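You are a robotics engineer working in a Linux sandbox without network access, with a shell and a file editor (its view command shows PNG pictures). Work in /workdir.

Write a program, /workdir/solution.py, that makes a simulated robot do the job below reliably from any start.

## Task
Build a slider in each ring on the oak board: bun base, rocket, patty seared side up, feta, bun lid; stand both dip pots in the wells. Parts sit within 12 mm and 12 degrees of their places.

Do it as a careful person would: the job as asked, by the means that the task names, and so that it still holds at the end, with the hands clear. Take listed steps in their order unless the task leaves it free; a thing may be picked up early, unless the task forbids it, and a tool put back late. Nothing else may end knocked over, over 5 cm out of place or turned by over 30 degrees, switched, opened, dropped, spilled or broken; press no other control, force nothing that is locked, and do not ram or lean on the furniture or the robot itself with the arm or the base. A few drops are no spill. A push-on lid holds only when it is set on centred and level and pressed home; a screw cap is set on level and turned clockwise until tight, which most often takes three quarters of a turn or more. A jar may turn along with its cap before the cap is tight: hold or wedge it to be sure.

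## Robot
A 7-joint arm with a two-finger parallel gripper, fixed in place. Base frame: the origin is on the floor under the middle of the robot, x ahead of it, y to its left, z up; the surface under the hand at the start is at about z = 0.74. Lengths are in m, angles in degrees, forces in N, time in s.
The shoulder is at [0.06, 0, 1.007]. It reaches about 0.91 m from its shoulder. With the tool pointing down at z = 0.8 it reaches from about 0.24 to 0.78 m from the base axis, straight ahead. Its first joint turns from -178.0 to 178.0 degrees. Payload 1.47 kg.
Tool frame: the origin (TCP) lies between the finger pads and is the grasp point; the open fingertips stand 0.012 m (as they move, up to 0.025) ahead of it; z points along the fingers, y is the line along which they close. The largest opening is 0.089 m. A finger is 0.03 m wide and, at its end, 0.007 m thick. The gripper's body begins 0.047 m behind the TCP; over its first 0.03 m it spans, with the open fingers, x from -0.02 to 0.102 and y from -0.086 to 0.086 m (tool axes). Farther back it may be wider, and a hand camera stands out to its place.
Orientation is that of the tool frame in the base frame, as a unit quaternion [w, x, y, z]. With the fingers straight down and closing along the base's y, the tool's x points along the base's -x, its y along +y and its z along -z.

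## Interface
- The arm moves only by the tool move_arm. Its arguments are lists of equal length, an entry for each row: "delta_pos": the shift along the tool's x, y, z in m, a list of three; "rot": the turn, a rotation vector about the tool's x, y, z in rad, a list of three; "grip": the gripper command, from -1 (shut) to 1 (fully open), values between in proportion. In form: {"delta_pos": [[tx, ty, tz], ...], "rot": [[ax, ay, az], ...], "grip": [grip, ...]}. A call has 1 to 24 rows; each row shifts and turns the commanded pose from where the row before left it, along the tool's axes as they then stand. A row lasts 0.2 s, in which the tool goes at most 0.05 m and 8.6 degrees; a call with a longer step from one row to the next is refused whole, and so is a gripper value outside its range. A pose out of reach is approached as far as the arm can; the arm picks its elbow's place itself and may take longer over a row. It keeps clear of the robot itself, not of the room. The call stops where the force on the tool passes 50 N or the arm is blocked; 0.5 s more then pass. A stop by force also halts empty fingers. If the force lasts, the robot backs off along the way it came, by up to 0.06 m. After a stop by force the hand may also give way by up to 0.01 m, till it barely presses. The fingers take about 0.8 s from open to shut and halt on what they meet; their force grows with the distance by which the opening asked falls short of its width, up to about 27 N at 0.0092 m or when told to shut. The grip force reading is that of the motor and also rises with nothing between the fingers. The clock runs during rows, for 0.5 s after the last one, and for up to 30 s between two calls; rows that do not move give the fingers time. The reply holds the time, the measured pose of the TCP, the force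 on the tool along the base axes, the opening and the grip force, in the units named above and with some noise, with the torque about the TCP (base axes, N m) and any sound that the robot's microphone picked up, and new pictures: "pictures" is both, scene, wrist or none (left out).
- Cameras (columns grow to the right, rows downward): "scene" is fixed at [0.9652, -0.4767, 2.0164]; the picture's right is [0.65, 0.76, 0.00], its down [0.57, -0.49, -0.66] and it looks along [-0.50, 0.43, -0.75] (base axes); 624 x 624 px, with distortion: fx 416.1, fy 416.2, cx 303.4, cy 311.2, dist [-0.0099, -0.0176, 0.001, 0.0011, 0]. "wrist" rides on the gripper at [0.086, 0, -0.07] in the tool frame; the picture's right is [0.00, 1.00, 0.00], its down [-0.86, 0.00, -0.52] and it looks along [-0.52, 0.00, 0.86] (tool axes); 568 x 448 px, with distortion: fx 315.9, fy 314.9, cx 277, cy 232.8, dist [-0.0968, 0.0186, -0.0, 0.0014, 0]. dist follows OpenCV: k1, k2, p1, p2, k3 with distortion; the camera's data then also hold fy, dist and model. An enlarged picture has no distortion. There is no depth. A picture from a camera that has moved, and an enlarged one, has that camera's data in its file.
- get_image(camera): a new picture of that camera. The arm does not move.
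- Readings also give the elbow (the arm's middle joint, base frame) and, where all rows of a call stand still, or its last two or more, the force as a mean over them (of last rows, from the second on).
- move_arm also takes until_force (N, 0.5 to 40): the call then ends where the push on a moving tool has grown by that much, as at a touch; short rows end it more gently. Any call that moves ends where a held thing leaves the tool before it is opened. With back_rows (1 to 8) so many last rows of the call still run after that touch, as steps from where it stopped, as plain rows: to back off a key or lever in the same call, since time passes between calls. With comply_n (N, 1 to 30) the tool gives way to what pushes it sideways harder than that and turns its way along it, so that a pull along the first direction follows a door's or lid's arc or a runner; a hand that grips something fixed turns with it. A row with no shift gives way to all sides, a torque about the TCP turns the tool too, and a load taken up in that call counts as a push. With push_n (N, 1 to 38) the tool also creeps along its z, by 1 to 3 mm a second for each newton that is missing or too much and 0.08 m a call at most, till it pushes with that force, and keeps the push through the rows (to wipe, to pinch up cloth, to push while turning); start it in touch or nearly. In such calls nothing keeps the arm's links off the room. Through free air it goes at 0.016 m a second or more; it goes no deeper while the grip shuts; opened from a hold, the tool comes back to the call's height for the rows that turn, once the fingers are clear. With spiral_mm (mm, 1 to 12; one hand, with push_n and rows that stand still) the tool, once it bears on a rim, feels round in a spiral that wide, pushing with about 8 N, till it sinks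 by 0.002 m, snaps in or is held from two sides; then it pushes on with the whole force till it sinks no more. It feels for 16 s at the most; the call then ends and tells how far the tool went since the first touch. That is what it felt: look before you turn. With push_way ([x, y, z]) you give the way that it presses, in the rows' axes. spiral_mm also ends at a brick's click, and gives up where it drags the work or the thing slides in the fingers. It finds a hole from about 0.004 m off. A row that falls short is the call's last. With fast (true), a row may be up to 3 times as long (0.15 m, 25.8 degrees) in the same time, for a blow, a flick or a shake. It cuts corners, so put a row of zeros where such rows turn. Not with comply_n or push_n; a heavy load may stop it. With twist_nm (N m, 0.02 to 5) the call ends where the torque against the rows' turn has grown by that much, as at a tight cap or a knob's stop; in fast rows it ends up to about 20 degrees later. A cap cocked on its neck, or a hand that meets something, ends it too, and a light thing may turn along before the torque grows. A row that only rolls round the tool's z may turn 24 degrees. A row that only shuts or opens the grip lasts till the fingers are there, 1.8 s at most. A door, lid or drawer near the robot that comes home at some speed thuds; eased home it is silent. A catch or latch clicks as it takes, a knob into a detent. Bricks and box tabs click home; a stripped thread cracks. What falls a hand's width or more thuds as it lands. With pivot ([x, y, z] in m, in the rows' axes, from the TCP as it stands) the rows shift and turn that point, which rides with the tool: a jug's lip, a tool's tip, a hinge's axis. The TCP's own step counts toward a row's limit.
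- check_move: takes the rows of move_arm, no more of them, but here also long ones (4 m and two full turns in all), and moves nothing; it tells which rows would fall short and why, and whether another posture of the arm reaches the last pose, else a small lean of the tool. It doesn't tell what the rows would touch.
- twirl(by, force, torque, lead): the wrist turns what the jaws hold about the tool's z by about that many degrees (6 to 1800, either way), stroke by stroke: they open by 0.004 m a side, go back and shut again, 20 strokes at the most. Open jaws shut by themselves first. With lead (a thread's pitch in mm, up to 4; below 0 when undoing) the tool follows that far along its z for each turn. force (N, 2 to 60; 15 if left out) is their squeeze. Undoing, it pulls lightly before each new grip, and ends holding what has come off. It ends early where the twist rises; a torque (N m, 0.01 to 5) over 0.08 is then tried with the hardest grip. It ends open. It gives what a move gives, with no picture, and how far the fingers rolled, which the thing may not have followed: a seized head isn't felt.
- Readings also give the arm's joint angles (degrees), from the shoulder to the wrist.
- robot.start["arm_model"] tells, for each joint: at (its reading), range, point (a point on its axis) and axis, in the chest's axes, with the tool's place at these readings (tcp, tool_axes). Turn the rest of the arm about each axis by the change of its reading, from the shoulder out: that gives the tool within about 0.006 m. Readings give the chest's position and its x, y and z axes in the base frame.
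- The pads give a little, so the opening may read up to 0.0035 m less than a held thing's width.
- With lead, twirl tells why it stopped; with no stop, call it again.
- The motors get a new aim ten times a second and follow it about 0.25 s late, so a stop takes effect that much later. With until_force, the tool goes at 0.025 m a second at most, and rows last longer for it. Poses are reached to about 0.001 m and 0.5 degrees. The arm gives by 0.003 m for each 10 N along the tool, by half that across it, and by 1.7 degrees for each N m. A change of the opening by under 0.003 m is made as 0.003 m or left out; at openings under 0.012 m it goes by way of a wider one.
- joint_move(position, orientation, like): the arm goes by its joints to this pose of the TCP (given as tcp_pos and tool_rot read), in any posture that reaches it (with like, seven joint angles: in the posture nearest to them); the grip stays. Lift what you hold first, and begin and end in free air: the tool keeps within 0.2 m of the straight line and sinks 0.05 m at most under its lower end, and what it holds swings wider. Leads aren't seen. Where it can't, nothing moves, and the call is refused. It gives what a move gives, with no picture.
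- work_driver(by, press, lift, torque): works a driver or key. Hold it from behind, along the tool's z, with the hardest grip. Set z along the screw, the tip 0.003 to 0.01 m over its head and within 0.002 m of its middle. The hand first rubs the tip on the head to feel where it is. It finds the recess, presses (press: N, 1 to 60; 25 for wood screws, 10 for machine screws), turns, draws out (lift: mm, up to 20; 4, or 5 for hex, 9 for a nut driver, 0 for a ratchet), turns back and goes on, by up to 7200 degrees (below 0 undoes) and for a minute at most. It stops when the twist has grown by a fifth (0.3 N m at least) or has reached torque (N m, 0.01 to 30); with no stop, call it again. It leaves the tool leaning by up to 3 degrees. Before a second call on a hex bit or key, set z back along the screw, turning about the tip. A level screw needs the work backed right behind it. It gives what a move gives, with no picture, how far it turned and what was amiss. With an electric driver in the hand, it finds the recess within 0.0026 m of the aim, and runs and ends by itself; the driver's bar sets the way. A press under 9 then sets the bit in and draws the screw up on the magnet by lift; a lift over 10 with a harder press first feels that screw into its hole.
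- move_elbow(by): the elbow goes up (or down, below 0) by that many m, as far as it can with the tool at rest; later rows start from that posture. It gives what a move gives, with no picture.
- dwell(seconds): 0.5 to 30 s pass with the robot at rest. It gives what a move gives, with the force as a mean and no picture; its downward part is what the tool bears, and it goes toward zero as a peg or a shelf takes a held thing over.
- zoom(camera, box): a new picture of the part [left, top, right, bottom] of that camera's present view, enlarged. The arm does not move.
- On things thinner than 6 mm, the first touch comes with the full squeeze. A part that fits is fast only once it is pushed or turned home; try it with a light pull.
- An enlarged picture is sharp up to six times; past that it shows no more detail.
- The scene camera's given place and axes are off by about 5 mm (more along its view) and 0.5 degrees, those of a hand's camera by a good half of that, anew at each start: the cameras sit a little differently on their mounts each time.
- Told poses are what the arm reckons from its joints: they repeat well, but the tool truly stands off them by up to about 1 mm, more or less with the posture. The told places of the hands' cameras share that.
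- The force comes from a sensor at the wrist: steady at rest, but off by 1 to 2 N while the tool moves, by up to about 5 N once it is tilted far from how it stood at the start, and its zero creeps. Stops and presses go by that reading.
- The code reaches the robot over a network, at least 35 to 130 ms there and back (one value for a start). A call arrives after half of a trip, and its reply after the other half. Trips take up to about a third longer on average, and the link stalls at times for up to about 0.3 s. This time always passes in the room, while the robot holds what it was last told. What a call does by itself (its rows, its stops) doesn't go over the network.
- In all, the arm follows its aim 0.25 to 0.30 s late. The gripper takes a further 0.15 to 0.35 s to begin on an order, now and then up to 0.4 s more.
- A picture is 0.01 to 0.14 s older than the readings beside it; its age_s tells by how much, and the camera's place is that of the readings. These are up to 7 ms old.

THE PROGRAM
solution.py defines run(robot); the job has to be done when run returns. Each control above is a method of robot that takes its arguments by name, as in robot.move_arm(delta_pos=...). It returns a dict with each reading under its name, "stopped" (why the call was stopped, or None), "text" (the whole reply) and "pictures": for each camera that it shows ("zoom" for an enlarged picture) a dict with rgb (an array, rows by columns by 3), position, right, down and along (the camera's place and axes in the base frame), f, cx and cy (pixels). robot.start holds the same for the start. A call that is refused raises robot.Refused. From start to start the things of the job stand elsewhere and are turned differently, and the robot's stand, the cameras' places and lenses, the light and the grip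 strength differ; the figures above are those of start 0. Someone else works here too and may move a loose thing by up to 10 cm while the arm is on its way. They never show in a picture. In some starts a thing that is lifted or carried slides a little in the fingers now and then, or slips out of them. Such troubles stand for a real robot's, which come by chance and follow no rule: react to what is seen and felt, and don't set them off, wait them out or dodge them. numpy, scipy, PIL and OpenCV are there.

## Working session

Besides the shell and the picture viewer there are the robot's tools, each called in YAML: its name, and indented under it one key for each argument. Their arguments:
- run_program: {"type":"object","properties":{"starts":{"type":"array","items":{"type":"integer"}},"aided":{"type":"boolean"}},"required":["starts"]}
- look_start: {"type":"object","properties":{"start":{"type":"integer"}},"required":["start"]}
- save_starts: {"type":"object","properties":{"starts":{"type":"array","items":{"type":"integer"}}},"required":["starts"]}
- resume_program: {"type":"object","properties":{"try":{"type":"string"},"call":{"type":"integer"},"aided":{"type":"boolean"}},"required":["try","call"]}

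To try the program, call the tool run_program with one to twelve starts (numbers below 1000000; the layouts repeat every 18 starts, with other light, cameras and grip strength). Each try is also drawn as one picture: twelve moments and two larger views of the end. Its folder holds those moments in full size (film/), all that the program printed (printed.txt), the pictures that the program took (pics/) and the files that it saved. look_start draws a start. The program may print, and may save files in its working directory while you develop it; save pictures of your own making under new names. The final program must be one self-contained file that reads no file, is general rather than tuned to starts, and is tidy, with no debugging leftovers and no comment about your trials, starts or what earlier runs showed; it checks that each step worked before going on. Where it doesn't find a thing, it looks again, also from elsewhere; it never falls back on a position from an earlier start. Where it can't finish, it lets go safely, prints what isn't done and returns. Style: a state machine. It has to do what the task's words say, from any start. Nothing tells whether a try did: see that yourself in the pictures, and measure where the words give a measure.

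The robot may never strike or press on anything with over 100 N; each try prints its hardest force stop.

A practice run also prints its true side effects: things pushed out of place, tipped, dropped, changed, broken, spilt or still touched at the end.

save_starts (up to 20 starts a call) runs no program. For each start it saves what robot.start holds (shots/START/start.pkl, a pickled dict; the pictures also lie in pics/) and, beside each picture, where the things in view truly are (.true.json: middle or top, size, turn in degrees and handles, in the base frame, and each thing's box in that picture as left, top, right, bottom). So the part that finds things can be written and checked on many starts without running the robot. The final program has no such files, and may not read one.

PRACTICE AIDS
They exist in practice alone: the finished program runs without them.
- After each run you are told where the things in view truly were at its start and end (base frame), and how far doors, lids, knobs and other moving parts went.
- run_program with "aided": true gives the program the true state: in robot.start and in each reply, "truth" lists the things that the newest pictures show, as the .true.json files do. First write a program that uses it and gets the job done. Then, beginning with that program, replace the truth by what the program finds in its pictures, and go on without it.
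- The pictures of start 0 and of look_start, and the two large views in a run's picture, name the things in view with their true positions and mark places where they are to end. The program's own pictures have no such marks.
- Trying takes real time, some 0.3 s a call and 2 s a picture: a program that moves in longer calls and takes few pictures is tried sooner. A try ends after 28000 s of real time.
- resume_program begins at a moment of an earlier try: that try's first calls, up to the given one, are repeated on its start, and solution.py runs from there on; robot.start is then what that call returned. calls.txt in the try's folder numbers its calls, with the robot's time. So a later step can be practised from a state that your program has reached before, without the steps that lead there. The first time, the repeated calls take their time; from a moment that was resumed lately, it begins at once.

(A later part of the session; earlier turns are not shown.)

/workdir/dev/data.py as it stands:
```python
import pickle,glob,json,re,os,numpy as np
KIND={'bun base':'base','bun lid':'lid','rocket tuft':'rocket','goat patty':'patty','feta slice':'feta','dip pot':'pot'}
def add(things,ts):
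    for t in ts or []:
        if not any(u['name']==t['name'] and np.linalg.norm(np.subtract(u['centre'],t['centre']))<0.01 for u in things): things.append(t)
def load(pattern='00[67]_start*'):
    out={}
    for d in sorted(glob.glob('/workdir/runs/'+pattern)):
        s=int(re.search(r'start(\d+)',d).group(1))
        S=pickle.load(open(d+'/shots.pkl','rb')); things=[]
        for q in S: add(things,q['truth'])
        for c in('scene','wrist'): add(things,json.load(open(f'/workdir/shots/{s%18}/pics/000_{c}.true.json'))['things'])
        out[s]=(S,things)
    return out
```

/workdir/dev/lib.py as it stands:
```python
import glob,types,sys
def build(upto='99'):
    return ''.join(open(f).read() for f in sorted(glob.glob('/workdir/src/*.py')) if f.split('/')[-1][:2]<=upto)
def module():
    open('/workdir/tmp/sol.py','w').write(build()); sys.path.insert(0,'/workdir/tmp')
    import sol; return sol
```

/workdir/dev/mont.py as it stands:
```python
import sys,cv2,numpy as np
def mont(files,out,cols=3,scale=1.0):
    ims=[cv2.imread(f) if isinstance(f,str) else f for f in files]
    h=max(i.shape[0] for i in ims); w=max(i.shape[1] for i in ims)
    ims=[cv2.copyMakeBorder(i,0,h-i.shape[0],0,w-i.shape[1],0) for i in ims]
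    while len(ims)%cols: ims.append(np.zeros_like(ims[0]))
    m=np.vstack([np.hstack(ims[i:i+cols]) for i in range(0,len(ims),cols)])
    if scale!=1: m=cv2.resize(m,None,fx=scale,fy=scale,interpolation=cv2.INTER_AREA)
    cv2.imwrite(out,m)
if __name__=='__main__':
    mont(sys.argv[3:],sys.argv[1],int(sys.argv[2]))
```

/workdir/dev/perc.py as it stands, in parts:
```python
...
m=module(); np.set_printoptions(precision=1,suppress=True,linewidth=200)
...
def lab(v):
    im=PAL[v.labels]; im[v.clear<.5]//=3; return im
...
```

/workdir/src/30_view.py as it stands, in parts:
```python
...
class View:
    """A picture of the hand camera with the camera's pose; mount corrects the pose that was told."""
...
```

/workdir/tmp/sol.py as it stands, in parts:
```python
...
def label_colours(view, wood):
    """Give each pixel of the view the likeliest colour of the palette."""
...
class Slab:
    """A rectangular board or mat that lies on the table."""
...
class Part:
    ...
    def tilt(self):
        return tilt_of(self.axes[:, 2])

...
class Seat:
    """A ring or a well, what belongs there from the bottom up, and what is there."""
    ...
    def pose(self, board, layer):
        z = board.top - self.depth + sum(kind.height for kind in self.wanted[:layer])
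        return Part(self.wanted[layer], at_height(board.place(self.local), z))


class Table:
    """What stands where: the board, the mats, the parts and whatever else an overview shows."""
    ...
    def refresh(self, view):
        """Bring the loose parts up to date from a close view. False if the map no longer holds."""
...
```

```bash
cd /workdir && cat src/40_board.py src/50_parts.py src/55_table.py
```

```text
# ---------------------------------------------------------------------------------------- board and mats

@dataclass
class Slab:
    """A rectangular board or mat that lies on the table."""
    middle: np.ndarray
    yaw: float
    top: float
    size: tuple = BOARD_SIZE

    def place(self, local):
        return self.middle + np.asarray(local) @ turn2(self.yaw).T

    def covers(self, xy, margin=0.0):
        local = (xy[..., :2] - self.middle) @ turn2(self.yaw)
        return (np.abs(local) <= np.array(self.size) / 2 + margin).all(-1)


def colour_share(views, points, colour, heights):
    """Of the views that show bare ground at these places, the share that shows this colour; else NaN."""
    hits, looks = np.zeros((2,) + points.shape[:2], np.float32)
    for view in views:
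        pixels = [view.project(at_height(points, z)) for z in heights]
        hits += np.min([sample(view.mask([colour]) * view.clear, p) for p in pixels], 0)
        looks += np.min([sample(view.mask(GROUND) * view.clear, p) for p in pixels], 0)
    return np.where(looks > 0.5, hits / np.maximum(looks, 0.5), np.nan)


def largest_blob(mask):
    """Indices of the cells of the largest connected patch."""
    count, labels, stats, _ = cv2.connectedComponentsWithStats(mask.astype(np.uint8))
    return np.argwhere(labels == 1 + stats[1:, cv2.CC_STAT_AREA].argmax()) if count > 1 else np.zeros((0, 2), int)


def find_mat(views, colour, level):
    """The mat of this colour, or None."""
    grid, top = Grid(MAP_BOX, 0.002), level + MAT_THICK
    cells = largest_blob(opened(colour_share(views, grid.points(), colour, (level, top)) > 0.5, 3))
    if len(cells) * grid.cell ** 2 < 0.01:
        return None
    middle, size, yaw = cv2.minAreaRect(cells.astype(np.float32))
    return Slab(grid.place(middle), yaw, top, tuple((np.array(size) + 1) * grid.cell))


def find_board(views, top):
    """The best oak rectangle of the board's size, turned so that the rings lie right, or None."""
    grid, best = Grid(MAP_BOX, 0.004), (0.0, None)
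    votes = np.nan_to_num(colour_share(views, grid.points(), OAK, (top,)) - 0.5).astype(np.float32)
    offsets = (np.stack(np.indices((101, 101)), -1) - 50) * grid.cell
    for yaw in range(0, 180, 2):
        slab = Slab(np.zeros(2), yaw, top)
        kernel = 2.0 * slab.covers(offsets) - slab.covers(offsets, 0.02)
        _, score, _, index = cv2.minMaxLoc(cv2.filter2D(votes, -1, kernel / np.abs(kernel).sum()))
        if score > best[0]:
            best = (score, Slab(grid.place(index[::-1]), yaw, top))
    if best[0] < 0.2:
        return None
    return max((best[1], replace(best[1], yaw=best[1].yaw - 180)), key=lambda board: sum(
        len(ring_line(view, centre, top, 0.010)[1]) for view in views for centre in board.place(RINGS)))


def radial_profiles(view, centre, z, radii):
    """Brightness along the spokes of a level circle, and which spokes are in view."""
    pixels = view.project(at_height(centre + SPOKES[:, None] * radii[None, :, None], z))
    return cv2.GaussianBlur(sample(view.grey, pixels), (7, 1), 1.5), sample(view.clear, pixels).min(1) > 0.99


def ring_line(view, centre, z, reach):
    """The spokes on which a ring's dark line shows within reach of its place, and how far out of place."""
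    step, side = 0.00025, 10
    offsets = np.arange(-reach - side * step, reach + (side + 0.5) * step, step)
    profile, seen = radial_profiles(view, centre, z, RING_RADIUS + offsets)
    inner, middle, outer = profile[:, :-2 * side], profile[:, side:-side], profile[:, 2 * side:]
    best = (inner + outer - 2 * middle).argmax(1)
    depth = (np.minimum(inner, outer) - middle)[np.arange(len(best)), best]
    good = seen & (depth > 0.04) & (best > 0) & (best < middle.shape[1] - 1)
    return SPOKES[good], offsets[best[good] + side]


def well_rim(view, centre, z, reach):
    """The spokes on which a well's rim shows within reach of its place, and how far out of place."""
    offsets = np.arange(-reach, reach + 1e-6, 0.00025)
    profile, seen = radial_profiles(view, centre, z, WELL_RADIUS + offsets)
    rise = np.gradient(profile, axis=1)
    best = rise.argmax(1)
    good = seen & (rise.max(1) > 0.01) & (best > 0) & (best < len(offsets) - 1)
    return SPOKES[good], offsets[best[good]]


def calibrate(views, board, mount, mount_doubt, top_doubt):
    """Fit the camera's mount and the board's pose to the rings. Returns both, or None for a poor fit."""
    x = np.concatenate([mount, board.middle, [board.yaw, board.top]])
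    expected = x.copy()
    spread = np.array([mount_doubt] * 3 + [2 * mount_doubt] * 3 + [1e3] * 3 + [top_doubt])

    def errors(x, lines):
        centres = Slab(x[6:8], x[8], x[9]).place(RINGS)
        for view in views:
            view.aim(x[:6])
        misfit = [np.linalg.norm(view.on_plane(sights, x[9]) - centres[ring], axis=1) - RING_RADIUS
                  for view, ring, sights in lines]
        return np.concatenate(misfit + [0.001 * (x - expected) / spread])

    for reach in (0.012, 0.004, 0.002):
        lines = []
        for view in views:
            for ring, centre in enumerate(board.place(RINGS)):
                spokes, offsets = ring_line(view, centre, board.top, reach)
                if len(offsets) >= 8:
                    points = at_height(centre + spokes * (RING_RADIUS + offsets)[:, None], board.top)
                    lines.append((view, ring, view.sights(view.project(points))))
        if sum(len(line[2]) for line in lines) < 100:
            return None
        x = least_squares(errors, x, loss="soft_l1", f_scale=reach / 4, x_scale=[1] * 8 + [500, 1], args=(lines,)).x
        misfit = np.median(np.abs(errors(x, lines)))
        board = Slab(x[6:8], x[8], x[9])
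    return (x[:6], board) if misfit < 0.001 else None


# ---------------------------------------------------------------------------------------- the parts

@dataclass(eq=False)
class Part:
    kind: Kind
    foot: np.ndarray        # the middle of its underside
    axes: np.ndarray = field(default_factory=lambda: np.eye(3))

    def point(self, local):
        return self.foot + np.asarray(local) @ self.axes.T

    def tilt(self):
        return tilt_of(self.axes[:, 2])

    def body(self, margin=0.0):
        """Points round its lower and its upper edge."""
        ring = circle(16) * (self.kind.radius + margin)
        return self.point(np.vstack([at_height(ring, 0.0), at_height(ring, self.kind.height)]))

    def tops(self, xy, margin):
        """The height of its upper face over these places, and zero beside it."""
        middle, normal = self.point(self.kind.height * UP), self.axes[:, 2]
        over = np.linalg.norm(xy - (middle + self.foot)[:2] / 2, axis=-1) < self.kind.radius + margin
        return np.where(over, middle[2] - (xy - middle[:2]) @ normal[:2] / normal[2], 0.0)


def outline(view, part, colours, reach):
    """The spokes on which the part's colour ends within reach of its expected edge, how far out of
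    place, and the number of spokes in view."""
    eye = (view.place - part.foot) @ part.axes
    heights, radii = np.array(part.kind.outline).T
    widest = ((radii - (SPOKES @ eye[:2])[:, None]) / (eye[2] - heights)).argmax(1)
    offsets = np.linspace(-reach, reach, 49)
    spokes = SPOKES[:, None] * (radii[widest, None] + offsets)[..., None]
    pixels = view.project(part.point(at_height(spokes, heights[widest, None])))
    clear = sample(view.clear, pixels)
    last = np.cumsum((2 * sample(view.mask(colours), pixels) - 1) * clear, 1).argmax(1)
    around = np.clip(last[:, None] + np.arange(-3, 5), 0, len(offsets) - 1)
    good = (last > 1) & (last < len(offsets) - 3) & (np.take_along_axis(clear, around, 1).min(1) > 0.99)
    seen = good | (clear[:, 20:29].min(1) > 0.99)
    return SPOKES[good], (offsets[last[good]] + offsets[last[good] + 1]) / 2, int(seen.sum())


def fit_shift(spokes, offsets, rough):
    """The shift of a circle that best explains its edge's offsets, and the misfit that is left."""
    terms, x = at_height(spokes, 1.0), np.zeros(3)
    for width in (8, 4, 2, 1, 1, 1):
        weights = 1 / (1 + ((offsets - terms @ x) / (width * rough)) ** 2) ** 2
        x = np.linalg.solve(terms.T * weights @ terms + np.diag([0.1, 0.1, 2.0]), terms.T * weights @ offsets)
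    return x[:2], offsets - spokes @ x[:2]


def fit_part(views, part, colours, reach):
    """The part, shifted in its own plane to fit the views, and how well it fits, from 0 to 1."""
    pixel = np.mean([view.place[2] - part.foot[2] for view in views]) / views[0].matrix[0, 0]
    rough = np.hypot(part.kind.rough, pixel)
    for narrowed in (reach, 0.008):
        spokes, offsets, seen = zip(*(outline(view, part, colours, narrowed) for view in views))
        shift, misfit = fit_shift(np.vstack(spokes), np.concatenate(offsets), rough)
        part = replace(part, foot=part.point([*shift, 0.0]))
    return part, float(np.exp(-0.5 * (misfit / rough) ** 2).sum() / max(sum(seen), len(SPOKES) / 2))


def colour_spots(view, kind, level):
    """Places where the view shows a patch of the kind's colour and size with some bare ground round it."""
    grid = Grid(MAP_BOX, 0.004)
    pixels = view.project(at_height(grid.points(), level + MAT_THICK + kind.outline[-1][0]))
    colour, ground = (sample(view.mask(colours) * view.clear, pixels) for colours in (kind.colours[:1], GROUND))
    reach = np.hypot(*(np.indices((25, 25)) - 12)) * grid.cell / kind.radius
    inner, outer = (ring / ring.sum() for ring in (reach < 0.9, (reach > 1.25) & (reach < 1.7)))
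    score = cv2.filter2D(colour, -1, inner - 1.5 * outer) * (cv2.filter2D(ground, -1, outer) > 0.35)
    return [grid.place(index) for index in peaks(score, 0.45, 7)]


# ---------------------------------------------------------------------------------------- the table

@dataclass(eq=False)
class Seat:
    """A ring or a well, what belongs there from the bottom up, and what is there."""
    name: str
    local: np.ndarray
    wanted: tuple
    depth: float = 0.0
    parts: list = field(default_factory=list)

    def missing(self):
        return self.wanted[len(self.parts):]

    def pose(self, board, layer):
        z = board.top - self.depth + sum(kind.height for kind in self.wanted[:layer])
        return Part(self.wanted[layer], at_height(board.place(self.local), z))


class Table:
    """What stands where: the board, the mats, the parts and whatever else an overview shows."""

    def __init__(self, views, board, seats):
        self.board, self.seats = board, seats
        self.level = board.top - BOARD_THICK
        self.mats = {colour: mat for colour in (BLUE, YELLOW) if (mat := find_mat(views, colour, self.level))}
        self.loose = self.find_parts(views)
        self.grid = Grid(MAP_BOX, 0.004)
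        self.surface, self.foreign = self.map_rest(views)

    def placed(self):
        return [part for seat in self.seats for part in seat.parts]

    def map_rest(self, views):
        """Rasters of the table's extent and of the tops of the foreign things on it."""
        points = self.grid.points()
        pixels = [view.project(at_height(points, self.level)) for view in views]
        ground, cloth = (np.max([sample(view.mask(colours) * view.clear, p) for view, p in zip(views, pixels)], 0) > 0.5
                         for colours in (GROUND, (CLOTH,)))
        hull = cv2.convexHull(largest_blob(opened(ground, 3))[:, ::-1].astype(np.int32))
        surface = cv2.fillConvexPoly(np.zeros(self.grid.shape, np.uint8), hull, 1)
        known = ground | (self.heights(points, self.loose + self.placed(), 0.015) > self.level)
        other = cv2.erode(surface, disc(2)) * ~known
        tall, low = (cv2.dilate(opened(mask, 3), disc(3)) for mask in (other * ~cloth, other))
        return surface > 0, self.level + np.maximum(FOREIGN_HEIGHT * tall, CLOTH_HEIGHT * low)

    def heights(self, xy, parts, margin=0.0):
        """The height of the table, the slabs and these parts, all widened by margin, at these places."""
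        xy = xy[..., :2]
        z = np.full(xy.shape[:-1], self.level)
        for slab in (*self.mats.values(), self.board):
            z = np.where(slab.covers(xy, margin), np.maximum(z, slab.top), z)
        for part in parts:
            z = np.maximum(z, part.tops(xy, margin))
        return z

    def rest(self, kind, xy, margin=0.0):
        """The pose in which a part comes to rest with its middle over this place."""
        offsets = np.vstack([circle(24) * r for r in np.linspace(0.001, kind.foot_radius, 16)])
        z = self.heights(xy + offsets, self.placed(), margin)
        slope, level = np.zeros(2), z.max()
        if z.min() < level:
            *slope, level = linprog([0, 0, 1], -at_height(offsets, 1.0), -z, bounds=(None, None)).x
        return Part(kind, at_height(xy, level), frame_on(unit(np.append(np.negative(slope), 1.0))))

    def locate(self, views, kind, xy):
        """The loose part of this kind that the views show near this place, and how well it fits.

        Near an edge it may lie flat or tilted: of the poses that would be at rest, the best fit counts."""
        part, fit = fit_part(views, Part(kind, at_height(xy, self.heights(xy, self.placed()))), kind.colours, 0.016)
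        if fit < 0.1:
            return part, fit
        guesses, options = [], []
        for margin in (0.0, -0.1 * kind.height, 0.15 * kind.height, 0.3 * kind.height):
            guess = self.rest(kind, part.foot[:2], margin)
            if all(abs(guess.tilt() - other.tilt()) > 3 for other in guesses):
                guesses.append(guess)
                fitted, fit = fit_part(views, guess, kind.colours, 0.016)
                steady = self.rest(kind, fitted.foot[:2])
                options.append((fit * (1.0 if abs(steady.tilt() - fitted.tilt()) < 6 else 0.85), fit, fitted))
        _, fit, part = max(options, key=lambda option: option[0])
        return part, fit

    def find_parts(self, views, unseen=(), expected=()):
        """The loose parts within the arm's range that the views show; an expected pose is preferred."""
        views = [view.apart_from(self.placed() + list(unseen)) for view in views]
        found = []
        for old in expected:
            part, fit = fit_part(views, old, old.kind.colours, 0.012)
            if apart(part.foot, old.foot) < 0.005:
                found.append((part, fit + 0.1))
        for kind in LAYERS + (POT,):
            tried = []
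            for xy in (xy for view in views for xy in colour_spots(view, kind, self.level)):
                if apart(xy, SHOULDER) < MAX_RANGE and all(apart(xy, other) > 0.015 for other in tried):
                    tried.append(xy)
                    found.append(self.locate(views, kind, xy))
        parts = []
        for part, fit in sorted(found, key=lambda entry: -entry[1]):
            if fit > GOOD_FIT and fit_part(views, part, part.kind.colours, 0.008)[1] > GOOD_FIT:
                parts.append(part)
                views = [view.apart_from([part]) for view in views]
        return parts

    def refresh(self, view):
        """Bring the loose parts up to date from a close view. False if the map no longer holds."""
        in_view = view.behind([part.body() for part in self.placed()])
        unseen = [part for part in self.loose if in_view.sees(part.body(0.004)) < 0.9]
        expected = [part for part in self.loose if part not in unseen]
        found = [part for part in self.find_parts([view], unseen, expected)
                 if all(apart(part.foot, other.foot) > 0.03 for other in unseen)]
        kept = [part for part in found if any(apart(part.foot, old.foot) < 0.012 for old in expected)]
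        self.loose = unseen + found
        points = self.grid.points()
        for colour, mat in self.mats.items():
            share = colour_share([view], points, colour, (mat.top,))
            wrong = (share < 0.5) & mat.covers(points, -0.006) | (share > 0.5) & ~mat.covers(points, 0.012)
            if opened(wrong, 2).sum() * self.grid.cell ** 2 > 0.0008:
                return False
        return len(kept) == len(expected) == len(found)

    def free_spot(self, part):
        """A level, open place near the part to set it down for a while."""
        points = self.grid.points()
        others = [other for other in self.loose if other is not part]
        z = np.maximum(self.heights(points, others), self.foreign).astype(np.float32)
        usable = self.surface & ~self.board.covers(points, 0.02) & (z < self.level + 1.5 * MAT_THICK)
        level = cv2.dilate(z, disc(9)) == cv2.erode(z, disc(9))
        room = cv2.distanceTransform(usable.astype(np.uint8), cv2.DIST_L2, 3) * self.grid.cell
        reach = np.linalg.norm(points - SHOULDER[:2], axis=-1)
        cost = (np.linalg.norm(points - part.foot[:2], axis=-1) + 3 * np.maximum(np.abs(reach - 0.52) - 0.14, 0)
                + 5 * np.maximum(0.06 - room, 0) + 10 * ~(level & usable))
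        return self.rest(part.kind, points.reshape(-1, 2)[cost.argmin()])
```

```bash
cd /workdir && cat src/60_plan.py src/70_arm.py dev/tail.py dev/build.py
```

```text
# ---------------------------------------------------------------------------------------- planning
# A pose of the tool is a pair: the TCP's position and the tool's axes.

def raised(pose, by):
    return pose[0] + by * UP, pose[1]


def posture(pose):
    """The joint angles that reach a pose with the elbow up, and the span from shoulder to wrist."""
    position, rotation = pose
    along = rotation[:, 2]
    flange = position - WRIST_BACK * along - SHOULDER
    forearm = unit(at_height(flange, 0.0))
    for _ in range(4):
        side = unit(forearm - along * (forearm @ along))
        wrist = flange - WRIST_SIDE * side
        span, out, swing = np.linalg.norm(wrist), np.hypot(*wrist[:2]), np.arctan2(wrist[1], wrist[0])
        corner = np.arccos(np.clip((UPPER_ARM ** 2 + span ** 2 - FOREARM ** 2) / (2 * UPPER_ARM * span), -1, 1))
        upper = np.arctan2(out, wrist[2]) - corner
        pitch = np.arctan2(out - UPPER_ARM * np.sin(upper), UPPER_ARM * np.cos(upper) - wrist[2]) - FOREARM_KINK
        forearm = np.array([np.sin(pitch) * np.cos(swing), np.sin(pitch) * np.sin(swing), -np.cos(pitch)])
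    across, hinge = np.array([-np.sin(swing), np.cos(swing), 0.0]), np.cross(forearm, along)
    shoulder = upper - UPPER_ARM_KINK
    return np.degrees([swing, shoulder, 0.0, np.pi - pitch - shoulder,
                       np.arctan2(np.cross(across, hinge) @ forearm, across @ hinge), np.arccos(forearm @ along),
                       np.arctan2(-side @ rotation[:, 1], side @ rotation[:, 0])]), span


def strain(pose):
    """A cost that grows as the arm nears its full stretch, its joints' limits or a straight wrist."""
    (swing, _, _, elbow, roll, bend, spin), span = posture(pose)
    if span > 0.645 or elbow > 180 or bend < 12 or max(abs(roll), abs(spin)) > 160 or abs(swing) > 120:
        return np.inf
    near = np.maximum([(span - 0.615) / 0.015, (32 - bend) / 8, (elbow - 165) / 8], 0)
    return float(near @ near + (spin / 90) ** 2 + (roll / 70) ** 2)


def look_pose(point, distance, yaw, lean):
    """A pose that centres the point in the picture, as near to this yaw and lean as is easy."""
    options = []
    for other_yaw in yaw + np.array([0, -20, 20, -40, 40]):
        for other_lean in range(0, 42, 5):
            rotation = tool_rotation(azimuth(point) + other_yaw, other_lean)
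            pose = point - rotation @ (CAMERA_AT + distance * CAMERA_ALONG), rotation
            options.append((strain(pose) + abs(other_yaw - yaw) / 10 + abs(other_lean - lean) / 5, pose))
    return min(options, key=lambda option: option[0])[1]


@lru_cache
def hand_points(*openings):
    """Points on the hand in the tool frame, with the fingers at each of these openings."""
    fingers = [box_points(low, high, 0.008) for opening in openings for low, high in finger_boxes(opening)]
    return np.vstack(fingers + [box_points(low, high, 0.02) for low, high in HAND_BOXES])


def make_hold(kind, lean):
    """A part in the tool frame, gripped with the fingers leaning against it by this angle."""
    axes = tool_rotation(0, lean).T
    behind = np.clip(0.25 * kind.height / np.tan(np.radians(max(lean, 1))), 0.005, PAD_HALF * np.cos(np.radians(lean)))
    lowest_corner = np.array([-PAD_HALF, 0.0, tip_ahead(kind.first_ask)])
    return Part(kind, lowest_corner - axes @ [-behind, 0.0, kind.tip_gap], axes)


def holding_pose(hold, part, yaw):
    """The pose of the tool at which a held part is where this one is."""
    rotation = part.axes @ turn("z", yaw) @ hold.axes.T
    return part.foot - rotation @ hold.foot, rotation


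def hand_poses(table, hold, part, others, opening, most_lift):
    """Costs and poses of the hand round a part, for each yaw at which there is room for it."""
    others = [other for other in others if apart(other.foot, part.foot) < 0.2]
    points = hand_points(part.kind.first_ask, (part.kind.first_ask + opening) / 2, opening)
    for yaw in azimuth(part.foot) + np.arange(-150, 151, 10):
        pose = holding_pose(hold, part, yaw)
        cost = max(strain(pose), strain(raised(pose, HOVER)))
        if np.isfinite(cost):
            at = pose[0] + points @ pose[1].T
            lift, graze = (max(0.0, (table.heights(at, others, margin) + 0.001 - at[:, 2]).max())
                           for margin in (0.003, 0.010))
            foreign = (table.grid.read(table.foreign, at) > at[:, 2]).mean()
            if lift <= most_lift:
                cost += 1500 * lift + 200 * min(graze, 0.012) + 60 * foreign + 4 * (foreign > 0)
                yield cost, raised(pose, lift)


def plan_release(table, hold, goal, others, near):
    """The cost and the pose of the best way to set a held part down at its goal, or None."""
    options = [(cost + 0.5 * angle_between(pose[1], near) / 90, pose) for cost, pose in
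               hand_poses(table, hold, goal, others, release_opening(goal.kind), 0.002)]
    return min(options, key=lambda option: option[0], default=None)


def release_opening(kind):
    return 2 * kind.radius + 0.010


def plan_grip(table, part, goal, near=None):
    """The cost, pose and opening of the best grip that also allows to set the part down, or None."""
    kind, options = part.kind, []
    others = [other for other in table.loose + table.placed() if other is not part]
    slope = max((table.rest(kind, part.foot[:2], margin).axes[:, 2] for margin in (-0.005, 0.0, 0.005)), key=tilt_of)
    for lean in (0, 10, 20, 27, 34, 41, 48):
        if options and lean / 8 > min(option[0] for option in options):
            break
        hold = make_hold(kind, lean)
        release = plan_release(table, hold, goal, others, tool_rotation(azimuth(goal.foot), lean))
        for room, penalty in ((0.012, 0.0), (0.006, 1.5)) if release else ():
            opening = 2 * (kind.radius + room)
            for cost, pose in hand_poses(table, hold, part, others, opening, 0.35 * kind.height):
                cost += penalty + lean / 8 + release[0] / 2 + 15 * abs(pose[1][:2, 1] @ slope[:2])
                options.append((cost + (angle_between(pose[1], near) / 15 if near is not None else 0), pose, opening))
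    return min(options, key=lambda option: option[0], default=None)


def sweep(start, end, early=0.0, late=0.0):
    """Poses on a line that is pulled aside early and late; the wrist turns the way round that it can go."""
    s = np.linspace(0, 1, 41)[:, None]
    positions = (1 - s) * start[0] + s * end[0] + 3 * s * (1 - s) * ((1 - s) * early + s * late)
    ends = []
    for position, rotation in (start, end):
        yaw = heading((frame_on(-rotation[:, 2]).T @ rotation)[:, 0])
        ends.append([wrap(yaw - azimuth(position)), *Rotation.from_matrix(tool_rotation(yaw).T @ rotation).as_rotvec()])
    return [(position, tool_rotation(azimuth(position) + yaw) @ Rotation.from_rotvec(tip).as_matrix())
            for position, (yaw, *tip) in zip(positions, (1 - s) * ends[0] + s * ends[1])]


def plan_route(table, start, end, others, opening, hold=None):
    """Poses from start to end that clear everything. A held part flies low, and round things if it can."""
    points, gap, options = hand_points(opening)[::3], 0.02, []
    if hold:
        points, gap = np.vstack([points, hold.body(), hold.foot]), 0.010
    floor = table.level + (0.045 if hold and hold.kind is not POT else 0.0)
    way = end[0] - start[0]
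    aside, arrivals = np.cross(way, UP) / 2, at_height(circle(8), 0.0) * min(np.linalg.norm(way), 0.25)
    pulls = [(side * aside, side * aside) for side in (0, -1, 1)]
    if hold:
        pulls += [(side * aside, way / 3 + arrival) for side in (0, -1.5, 1.5) for arrival in arrivals]
    for early, late in pulls:
        poses = sweep(start, end, early, late)
        positions, rotations = (np.array(column) for column in zip(*poses))
        at = positions[:, None] + points @ rotations.transpose(0, 2, 1)
        tops = np.maximum(table.heights(at, others, 0.010), table.grid.read(table.foreign, at))
        z = positions[:, 2] + (np.maximum(tops + gap, floor) - at[..., 2]).max(1)
        z = z if hold else np.maximum(z, positions[:, 2])
        z[[0, -1]] = np.maximum(z[[0, -1]], positions[[0, -1], 2])
        steps = np.linalg.norm(np.diff(positions[:, :2], axis=0, prepend=positions[:1, :2]), axis=1)
        along = np.cumsum(steps + 0.0005)
        z = (z - 0.8 * np.maximum(np.abs(along[:, None] - along) - 0.015, 0)).max(1)
        poses = list(zip(at_height(positions, z), rotations))
        cost = steps.sum() + 5 * steps @ (z - positions[:, 2]) + 0.03 * min(max(map(strain, poses[3:-1:3])), 300)
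        if hold:
            over = table.heights(at[:, -1], others, hold.kind.radius) > table.heights(at[:, -1], [], hold.kind.radius)
            cost += steps @ (4 * over + 20 * ~table.grid.read(table.surface, at[:, -1]))
        options.append((cost, poses + [end]))
    return min(options, key=lambda option: option[0])[1]


# ---------------------------------------------------------------------------------------- the arm

class Arm:
    """The robot's controls in terms of poses in the base frame. A move tells whether it got through."""

    def __init__(self, robot):
        self.robot, self.ask = robot, FULL_OPENING
        self.note(robot.start)

    def note(self, reply):
        w, x, y, z = reply["tool_rot"]
        self.pose = np.array(reply["tcp_pos"], float), Rotation.from_quat([x, y, z, w]).as_matrix()
        self.opening, self.squeeze, self.joints = reply["width"], reply["gripper_force"], reply["joint angles"]
        return not reply["stopped"]

    def rows(self, poses, **guard):
        """Go through the poses, a row for each."""
        poses = list(poses)
        while poses:
            (position, rotation), shifts, turns = self.pose, [], []
            while poses and len(shifts) < 24:
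                shift = (poses[0][0] - position) @ rotation
                spin = Rotation.from_matrix(rotation.T @ poses[0][1]).as_rotvec()
                share = 1 / max(1.0, np.linalg.norm(shift) / 0.048, np.linalg.norm(spin) / 0.14)
                position = position + rotation @ (share * shift)
                rotation = rotation @ Rotation.from_rotvec(share * spin).as_matrix()
                shifts.append((share * shift).tolist())
                turns.append((share * spin).tolist())
                if share == 1:
                    poses.pop(0)
            grip = [float(np.clip(2 * self.ask / FULL_OPENING - 1, -1, 1))] * len(shifts)
            if not self.note(self.robot.move_arm(delta_pos=shifts, rot=turns, grip=grip, **guard)):
                return False
        return True

    def glide(self, poses, step=0.045, **guard):
        """Follow a path of poses, easing in and out, with rows of at most this length."""
        poses = [self.pose] + list(poses)
        lengths = [max(np.linalg.norm(b[0] - a[0]) / step, angle_between(a[1], b[1]) / 7.5, 1e-6)
                   for a, b in zip(poses, poses[1:])]
        knots = np.concatenate([[0], np.cumsum(lengths)]) / sum(lengths)
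        s = np.linspace(0, 1, int(1.5 * sum(lengths)) + 3)[1:]
        marks = np.clip(3 * s ** 2 - 2 * s ** 3, 0, knots[-1])
        positions = np.stack([np.interp(marks, knots, column) for column in np.array([p for p, _ in poses]).T], 1)
        rotations = Slerp(knots, Rotation.from_matrix([r for _, r in poses]))(marks).as_matrix()
        return self.rows(list(zip(positions, rotations)) + [poses[-1]], **guard)

    def feel(self, pose, step, force):
        """Go straight to the pose in even rows and stop at a touch."""
        count = max(1, int(np.ceil(np.linalg.norm(pose[0] - self.pose[0]) / step)))
        line = np.linspace(self.pose[0], pose[0], count + 1)[1:]
        return self.rows([(position, pose[1]) for position in line], until_force=force)

    def rise_to(self, z):
        return self.pose[0][2] >= z or self.glide([raised(self.pose, z - self.pose[0][2])])

    def jump(self, pose):
        """Go by the joints, high above the table, into the usual posture."""
        x, y, z, w = Rotation.from_matrix(pose[1]).as_quat().tolist()
        try:
            return self.note(self.robot.joint_move(position=pose[0].tolist(), orientation=[w, x, y, z],
                                                   like=posture(pose)[0].tolist()))
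        except self.robot.Refused:
            return self.glide(sweep(self.pose, pose))

    def open_to(self, opening):
        self.ask = opening
        return self.rows([self.pose])

    def grip_force(self):
        """The grip force, steadied over a few readings."""
        readings = [self.squeeze]
        for _ in range(2):
            self.note(self.robot.dwell(seconds=0.5))
            readings.append(self.squeeze)
        return float(np.median(readings))

    def close_on(self, kind):
        """Close until the force is right for this kind. The fingers only take steps of over 3 mm."""
        least, most = kind.squeeze
        ask = kind.first_ask
        for _ in range(4):
            self.open_to(ask)
            force = self.grip_force()
            if least <= force <= most:
                return True
            ask -= np.clip(((least + most) / 2 - force) / kind.stiffness, -0.004, 0.004)
            if ask < kind.first_ask - 0.008:
                break
            if self.ask - ask < 0.0033:
                self.open_to(max(ask, self.ask) + 0.004)
        return False

    def holds(self):
        """Whether something still keeps the fingers apart."""
        return self.squeeze > 1.5 or self.grip_force() > 0.7

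    def picture(self, mount):
        return View(self.robot.get_image(camera="wrist")["pictures"]["wrist"], self.pose, self.opening, mount)


# ---- DEV ONLY
import pickle, time, traceback
np.set_printoptions(precision=1, suppress=True, linewidth=200)
_N={'bun base':BASE,'bun lid':LID,'rocket tuft':ROCKET,'goat patty':PATTY,'feta slice':FETA,'dip pot':POT}
class Spy:
    def __init__(s,r): s.r=r; s.start=r.start; s.Refused=r.Refused; s.truth=[]; s.t=0; s.n=0; s.log=[]; s.last=r.start
    def __getattr__(s,name):
        def call(**k):
            r=getattr(s.r,name)(**k); s.n+=1; s.t=r.get('time_s',s.t)
            if 'tcp_pos' in r: s.last=r
            if name=='get_image': s.truth=r.get('truth') or []
            s.log.append((s.n,name,k,{a:b for a,b in r.items() if a not in('pictures','truth')}))
            if r.get('stopped') and not ('until_force' in k and 'as was asked' in r['stopped']): L('  STOP',s.n,name,r['stopped'][:150],r.get('ft_force'))
            return r
        return call
_lines=[]
def L(*a): _lines.append(' '.join(str(x) for x in a))
class DevJob(Job):
    def true(s,part):
        c=part.point(part.kind.height/2*UP)
        ts=[t for t in s.arm.robot.truth if _N.get(t['name']) is part.kind and np.linalg.norm(t['centre']-c)<.04]
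        if not ts: return 'n/a'
        t=min(ts,key=lambda t:np.linalg.norm(t['centre']-c))
        return '%s tilt %.0f/%d'%((t['centre']-c)@s.arm.pose[1]*[1,-1,-1]*1e3 if part.kind and False else (t['centre']-c)@turn('z',heading(s.arm.pose[1][:,0]))*1e3,part.tilt(),t['tilt'])
    def look(s):
        v=super().look(); r=s.arm.robot
        s.shots.append(dict(tag=s.tag,n=r.n,pic=dict(rgb=v.rgb,position=v.told_place,right=v.told_axes[:,0],down=v.told_axes[:,1],along=v.told_axes[:,2],f=v.matrix[0,0],fy=v.matrix[1,1],cx=v.matrix[0,2],cy=v.matrix[1,2],dist=v.dist),p=v.tool[0],R=v.tool[1],width=v.opening,truth=r.truth,mount=s.mount,wood=s.wood,
            board=s.board and (s.board.middle,s.board.yaw,s.board.top),hold=s.hold and (s.hold.kind.name,s.hold.foot.copy(),s.hold.axes),goal=s.goal and (s.goal.kind.name,s.goal.foot.copy())))
        return v
    def seat_in_place(s,v):
        ok=super().seat_in_place(v)
        if not ok: L('  SEAT DOUBT')
        return ok
    def step(s,state):
        r=s.arm.robot; s.tag=state.name+' '+(s.part.kind.name if s.part and state not in(State.SURVEY,State.REVIEW) else ''); n0=r.n
        h0=s.hold and s.held(); f0=s.hold and s.hold.foot.copy()
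        nxt=super().step(state); o=''
        if state is State.SURVEY and s.table:
            o='%s mount %s %s top %.1f seats %s'%(dict(Counter(p.kind.name for p in s.table.loose)),s.mount[:3]*1e3,np.degrees(s.mount[3:])*10,s.board.top*1e3,[len(x.parts) for x in s.seats])
            for t in r.truth:
                if t['name'].startswith('oak'): o+=' board err %s %.1f'%((s.board.middle-t['centre'][:2])*1e3,wrap(s.board.yaw-t['yaw']))
        if state is State.CHOOSE and nxt is State.APPROACH: o='%s at %s -> %s'%(s.part.kind.name,s.part.foot*1e3,s.seat and s.seat.name)
        if state is State.APPROACH and nxt is State.GRIP: o='err %s cost %.1f lean %.0f op %.0f J %s'%(s.true(s.part),s.grip[0],tilt_of(-s.part.axes.T@s.grip[1][1][:,2]),s.grip[2]*1e3,np.round(s.arm.joints))
        if state is State.GRIP: o='ask %.1f w %.1f gf %s calls %d'%(s.arm.ask*1e3,s.arm.opening*1e3,s.arm.squeeze,r.n-n0)+(' hold %s'%(s.hold.foot*1e3) if s.hold else '')
        if state is State.CARRY: o='gf %s J %s'%(s.arm.squeeze,np.round(s.arm.joints))
        if state is State.AIM: o='before %s after %s'%(s.true(h0),s.true(s.held()))
        if state is State.SET_DOWN:
            q=[x[3] for x in r.log if x[0]>n0 and 'until_force' in x[2]][-1]; o='at %s F %s %s'%((q['tcp_pos']-s.release[0])*1e3,q['ft_force'],'touch' if q['stopped'] else '')
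        if state is State.CHECK and s.seat:
            o='true %s'%s.true(s.goal)+(' seen %s'%((s.seat.parts[-1].foot-s.goal.foot)[:2]@turn2(heading(s.arm.pose[1][:,0]))*1e3) if s.seat.parts and s.seat.parts[-1].kind is s.goal.kind else ' NOT SEATED')
        L('%d %.0fs %s>%s'%(r.n,r.t,state.name,nxt.name),o)
        if nxt in (State.RECOVER,State.SURVEY) or state is State.AIM and nxt is State.CARRY: s.events.append('%d:%s>%s(%s)'%(r.n,state.name,nxt.name,s.part and s.part.kind.name))
        return nxt
def run(robot):
    j=DevJob(Spy(robot)); j.shots=[]; j.events=[]; j.tag=''
    try: j.run()
    except Exception: print(traceback.format_exc()[-900:])
    open('log.txt','w').write('\n'.join(_lines)+'\n'); pickle.dump(j.shots,open('shots.pkl','wb')); pickle.dump(j.arm.robot.log,open('calls.pkl','wb'))
    print('t %.0f calls %d'%(j.arm.robot.t,j.arm.robot.n),j.events)
import sys; sys.path.insert(0,'/workdir/dev')
from lib import build
s=build()
if 'dev' in sys.argv: s+=open('/workdir/dev/tail.py').read()
compile(s,'solution.py','exec'); open('/workdir/solution.py','w').write(s); print(len(s.splitlines()),'lines')
```

```bash
cd /workdir && cat dev/perc.py | head -60; cat dev/view.py; cat dev/lib.py | head -40; python3 - <<'E'
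import pickle
S=pickle.load(open('runs/008_start36/shots.pkl','rb'))
print([(i,s['tag'],s['n']) for i,s in enumerate(S) if s['tag'].startswith('APPROACH') and s['n']>185][:14])
E
```

```text
import sys,time; sys.path.insert(0,'/workdir/dev')
from data import *; from lib import module; import cv2
from mont import mont
m=module(); np.set_printoptions(precision=1,suppress=True,linewidth=200)
PAL=np.array([[110,140,170],[70,100,150],[200,90,30],[0,220,230],[200,255,200],[0,110,255],[0,170,0],[0,0,160],[255,255,255],[110,110,110],[200,0,200],[120,120,0],[0,0,0]],'u1')
def lab(v):
    im=PAL[v.labels]; im[v.clear<.5]//=3; return im
def views(S,mount):
    V=[m.View(q['pic'],(q['p'],q['R']),q['width'],mount) for q in S]
    w=m.wood_shade(V[:5])
    for v in V: m.label_colours(v,w)
    return V
K={'base':m.BASE,'lid':m.LID,'rocket':m.ROCKET,'patty':m.PATTY,'feta':m.FETA,'pot':m.POT}
import sys,pickle,cv2,numpy as np
sys.path.insert(0,'/workdir/dev')
from mont import mont
run,pref,cols,scale=sys.argv[1],sys.argv[2],int(sys.argv[3]),float(sys.argv[4])
S=pickle.load(open(f'/workdir/runs/{run}/shots.pkl','rb'))
ims=[]
for i,s in enumerate(S):
    if any(s['tag'].startswith(p) for p in pref.split(',')):
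        im=np.ascontiguousarray(s['pic']['rgb'][...,::-1])
        if len(sys.argv)>5:
            l,t,r,b=map(int,sys.argv[5].split(',')); im=np.ascontiguousarray(im[t:b,l:r])
        cv2.putText(im,f"{i} {s['tag']}",(3,14),0,0.45,(255,255,255),1); ims.append(im)
mont(ims,'/workdir/tmp/m1.png',cols,scale)
import glob,types,sys
def build(upto='99'):
    return ''.join(open(f).read() for f in sorted(glob.glob('/workdir/src/*.py')) if f.split('/')[-1][:2]<=upto)
def module():
    open('/workdir/tmp/sol.py','w').write(build()); sys.path.insert(0,'/workdir/tmp')
    import sol; return sol
[(39, 'APPROACH feta', 192), (46, 'APPROACH feta', 208), (49, 'APPROACH feta', 225), (52, 'APPROACH bun lid', 249), (55, 'APPROACH bun lid', 265), (58, 'APPROACH bun lid', 281), (61, 'APPROACH dip pot', 297), (68, 'APPROACH dip pot', 314), (75, 'APPROACH dip pot', 330), (82, 'APPROACH dip pot', 347), (89, 'APPROACH dip pot', 363), (96, 'APPROACH dip pot', 379), (103, 'APPROACH dip pot', 396), (110, 'APPROACH dip pot', 413)]
```

```bash
cd /workdir && cat >> dev/perc.py <<'E'
import pickle
def shots(run): return pickle.load(open('/workdir/runs/%s/shots.pkl'%run,'rb'))
def mk(S,i,mount=None,wood=None):
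    q=S[i]; v=m.View(q['pic'],(q['p'],q['R']),q['width'],q['mount'] if mount is None else mount)
    m.label_colours(v,q['wood'] if q['wood'] is not None else S[-1]['wood']); return v
def brd(q): return m.Slab(*q['board'])
def seats(board,counts):
    ss=[m.Seat(f"ring {n}", ring, m.LAYERS) for n, ring in enumerate(m.RINGS, 1)]+[m.Seat(f"well {n}", well, (m.POT,), m.WELL_DEPTH) for n, well in enumerate(m.WELLS, 1)]
    for s,c in zip(ss,counts): s.parts=[s.pose(board,i) for i in range(c)]
    return ss
def bgr(v): return np.ascontiguousarray(v.rgb[...,::-1])
def show(ps): return [(p.kind.name,(p.foot*1e3).round(1).tolist(),round(p.tilt())) for p in ps]
E
cat > tmp/a.py <<'E'
import sys; sys.path.insert(0,'/workdir/dev')
from perc import *
S=shots('008_start36'); b=brd(S[68])
V=[mk(S,i) for i in range(62,68)]
T=m.Table(V,b,seats(b,[5,5,5,0,0])); print(show(T.loose)); L=list(T.loose)
ims=[]
for i in (68,75):
    T.loose=list(L); v=mk(S,i); print(T.refresh(v),show(T.loose)); ims+=[bgr(v),lab(v)]
    print([(t['name'],np.round(t['centre'],4),t['tilt']) for t in S[i]['truth'] if 'pot' in t['name']])
v=mk(S,39); ims+=[bgr(v),lab(v)]
mont(ims,'tmp/m1.png',2,1.0)
E
python3 tmp/a.py
```

```text
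[('dip pot', [638.0, 284.4, 746.5], 0), ('dip pot', [719.7, 341.6, 738.5], 0)]
False [('dip pot', [637.8, 284.0, 746.5], 0), ('feta', [709.8, 337.0, 738.5], 0), ('dip pot', [882.9, 288.6, 738.5], 0)]
[('dip pot', array([0.6, 0.3, 0.8]), 0), ('dip pot', array([0.7, 0.3, 0.8]), 0)]
False [('dip pot', [719.7, 341.6, 738.5], 0), ('feta', [626.2, 277.6, 746.5], 0)]
[('dip pot', array([0.6, 0.3, 0.8]), 0), ('dip pot', array([0.7, 0.3, 0.8]), 0)]
```

View /workdir/tmp/m1.png

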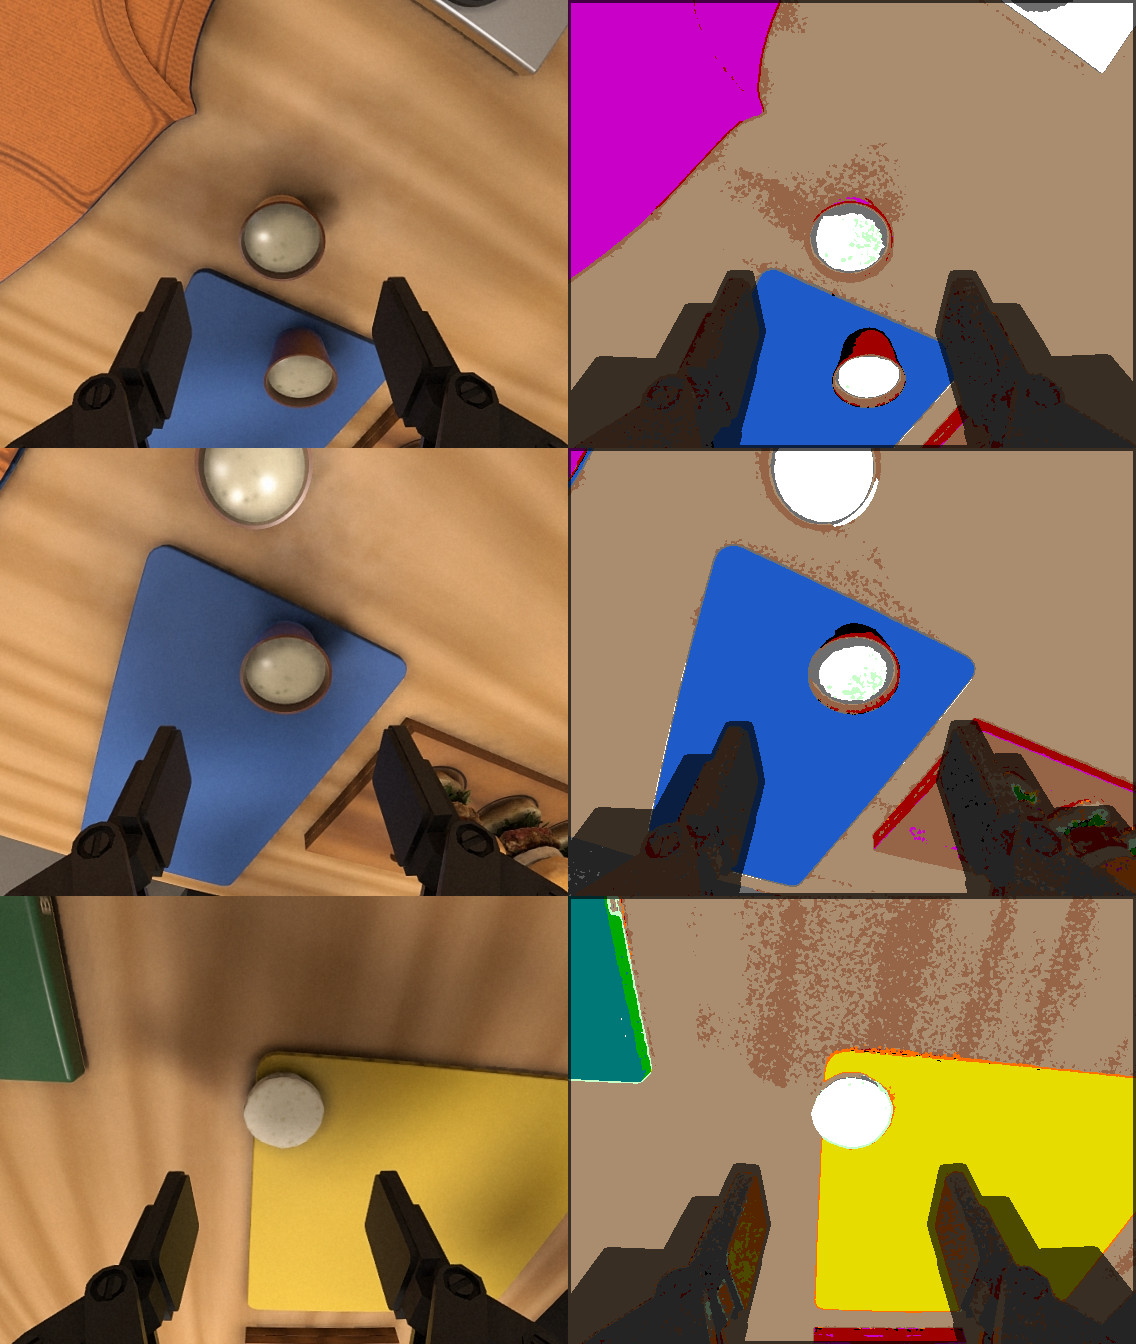

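```bash
cd /workdir && cat tmp/h.py; cat tmp/j.py; cat dev/data.py | head -40
```

```text
import sys; sys.path.insert(0,'/workdir/dev')
from perc import *
D=load(); out={}; ims=[]
K={'base':m.BASE,'lid':m.LID,'rocket':m.ROCKET,'patty':m.PATTY,'feta':m.FETA,'pot':m.POT}
for s,(S,T) in D.items():
    t0=time.time()
    V=views([q for q in S if q['tag'] in('survey','board')],np.zeros(6))
    b=m.find_board(V[:5],0.758); bt=[t for t in T if t['name'].startswith('oak')][0]
    e0=(b.middle-bt['centre'][:2])*1e3; y0=m.wrap(b.yaw-bt['yaw'])
    mount,b=m.calibrate(V,b,np.zeros(6),0.005,0.00002)
    for v in V: v.remount(mount)
    t1=time.time(); tb=m.Table(V,b,[]); t2=time.time()
    out[s]=(mount,b.middle,b.yaw,b.top)
    print(s,'board',e0,y0,'->',(b.middle-bt['centre'][:2])*1e3,'%.1f z %.1f'%(m.wrap(b.yaw-bt['yaw']),1e3*(b.top-.758)),'t %.1f %.1f'%(t1-t0,t2-t1),end=' ')
    print(len(tb.loose))
    used=set(); ims.append(np.dstack([tb.surface*80,(tb.foreign-.74)*2000,(tb.heights(tb.grid.points(),tb.loose)-.74)*6000]).clip(0,255).astype('u1')[::-1,::-1])
    for t in T:
        if t['name'] not in KIND: continue
        c=[p for p in tb.loose if m.apart(p.foot,t['centre'])<.02]
        if not c: print('   MISSED',t['name'],t['centre']); continue
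        p=c[0]; used.add(p); e=(p.point(p.kind.height/2*m.UP)-t['centre'])*1e3; tl=m.tilt_of(p.axes[:,2])
        if p.kind is not K[KIND[t['name']]] or abs(e).max()>3.2 or abs(tl-t['tilt'])>4: print('   ',t['name'],p.kind.name,e,'tilt %.0f true %d'%(tl,t['tilt']))
    for p in tb.loose:
        if p not in used: print('   EXTRA',p.kind.name,p.foot*1e3)
pickle.dump(out,open('/workdir/tmp/cal.pkl','wb'))
mont(ims,'/workdir/tmp/m1.png',5)
import sys; sys.path.insert(0,'/workdir/dev')
from perc import *
D=load(); cal=pickle.load(open('/workdir/tmp/cal.pkl','rb'))
R={}; ims=[]
for s,(S,T) in D.items():
    V=views(S,cal[s][0]); tb=m.Table(V[:9],m.Slab(*cal[s][1:]),[])
    n=m.Counter(p.kind.name for p in tb.loose); 
    if sorted(n.values())!=[2,3,3,3,3,3]: print(s,n)
    for t in T:
        if t['name'] not in KIND: continue
        k=K[KIND[t['name']]]
        for i,v in enumerate(V):
            if i>=5 and i<9: continue
            if v.sees(m.Part(k,np.array(t['centre'])-[0,0,k.height/2]).body(.008))<.99: continue
            own=S[i].get('target',{}).get('centre')==t['centre']
            p,fit=tb.locate([v],k,np.array(t['centre'][:2]))
            sp,off,seen=m.outline(v,p,[k.colour],.008)
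            if len(off)<5: print('none',s,i,t['name']); continue
            e=(p.point(k.height/2*m.UP)-t['centre'])[:2]; d=(p.foot-v.place); 
            if own and np.linalg.norm(e)>.0035 or i<5 and np.linalg.norm(e)>.007 or fit<.4:
                print(s,i,k.name,t['centre'],'tilt',t['tilt'],'%.0f'%m.tilt_of(p.axes[:,2]),e*1e3,'fit %.2f'%fit,[u['centre'] for u in S[i]['truth'] if u['name']==t['name'] and m.apart(u['centre'],t['centre'])<.03])
                u,w=v.project(p.foot).astype(int); a=cv2.copyMakeBorder(np.hstack([v.rgb[...,::-1]]),60,60,60,60,0)[w:w+120,u:u+120]; b=cv2.copyMakeBorder(lab(v),60,60,60,60,0)[w:w+120,u:u+120]
                a=cv2.resize(np.hstack([a,b]),None,fx=1.6,fy=1.6); cv2.putText(a,f'{s} {i} {k.name}',(3,14),0,.5,(255,255,255)); ims.append(a)
            R.setdefault((k.name,'survey' if i<5 else 'own' if own else 'side'),[]).append([np.median(off)*1e3,np.std(off)*1e3,fit,np.linalg.norm(e)*1e3,e@m.unit(d[:2])*1e3])
np.set_printoptions(precision=2)
for k in sorted(R):
    a=np.array(R[k]); print('%-22s'%str(k),len(a),'grow',np.percentile(a[:,0],[5,50,95]),'sd %.1f'%np.median(a[:,1]),'fit',np.percentile(a[:,2],[0,5,50]),'err',np.percentile(a[:,3],[50,95,100]),'away %.1f'%np.median(a[:,4]))
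mont(ims[:25],'/workdir/tmp/m1.png',5)
import pickle,glob,json,re,os,numpy as np
KIND={'bun base':'base','bun lid':'lid','rocket tuft':'rocket','goat patty':'patty','feta slice':'feta','dip pot':'pot'}
def add(things,ts):
    for t in ts or []:
        if not any(u['name']==t['name'] and np.linalg.norm(np.subtract(u['centre'],t['centre']))<0.01 for u in things): things.append(t)
def load(pattern='00[67]_start*'):
    out={}
    for d in sorted(glob.glob('/workdir/runs/'+pattern)):
        s=int(re.search(r'start(\d+)',d).group(1))
        S=pickle.load(open(d+'/shots.pkl','rb')); things=[]
        for q in S: add(things,q['truth'])
        for c in('scene','wrist'): add(things,json.load(open(f'/workdir/shots/{s%18}/pics/000_{c}.true.json'))['things'])
        out[s]=(S,things)
    return out
```

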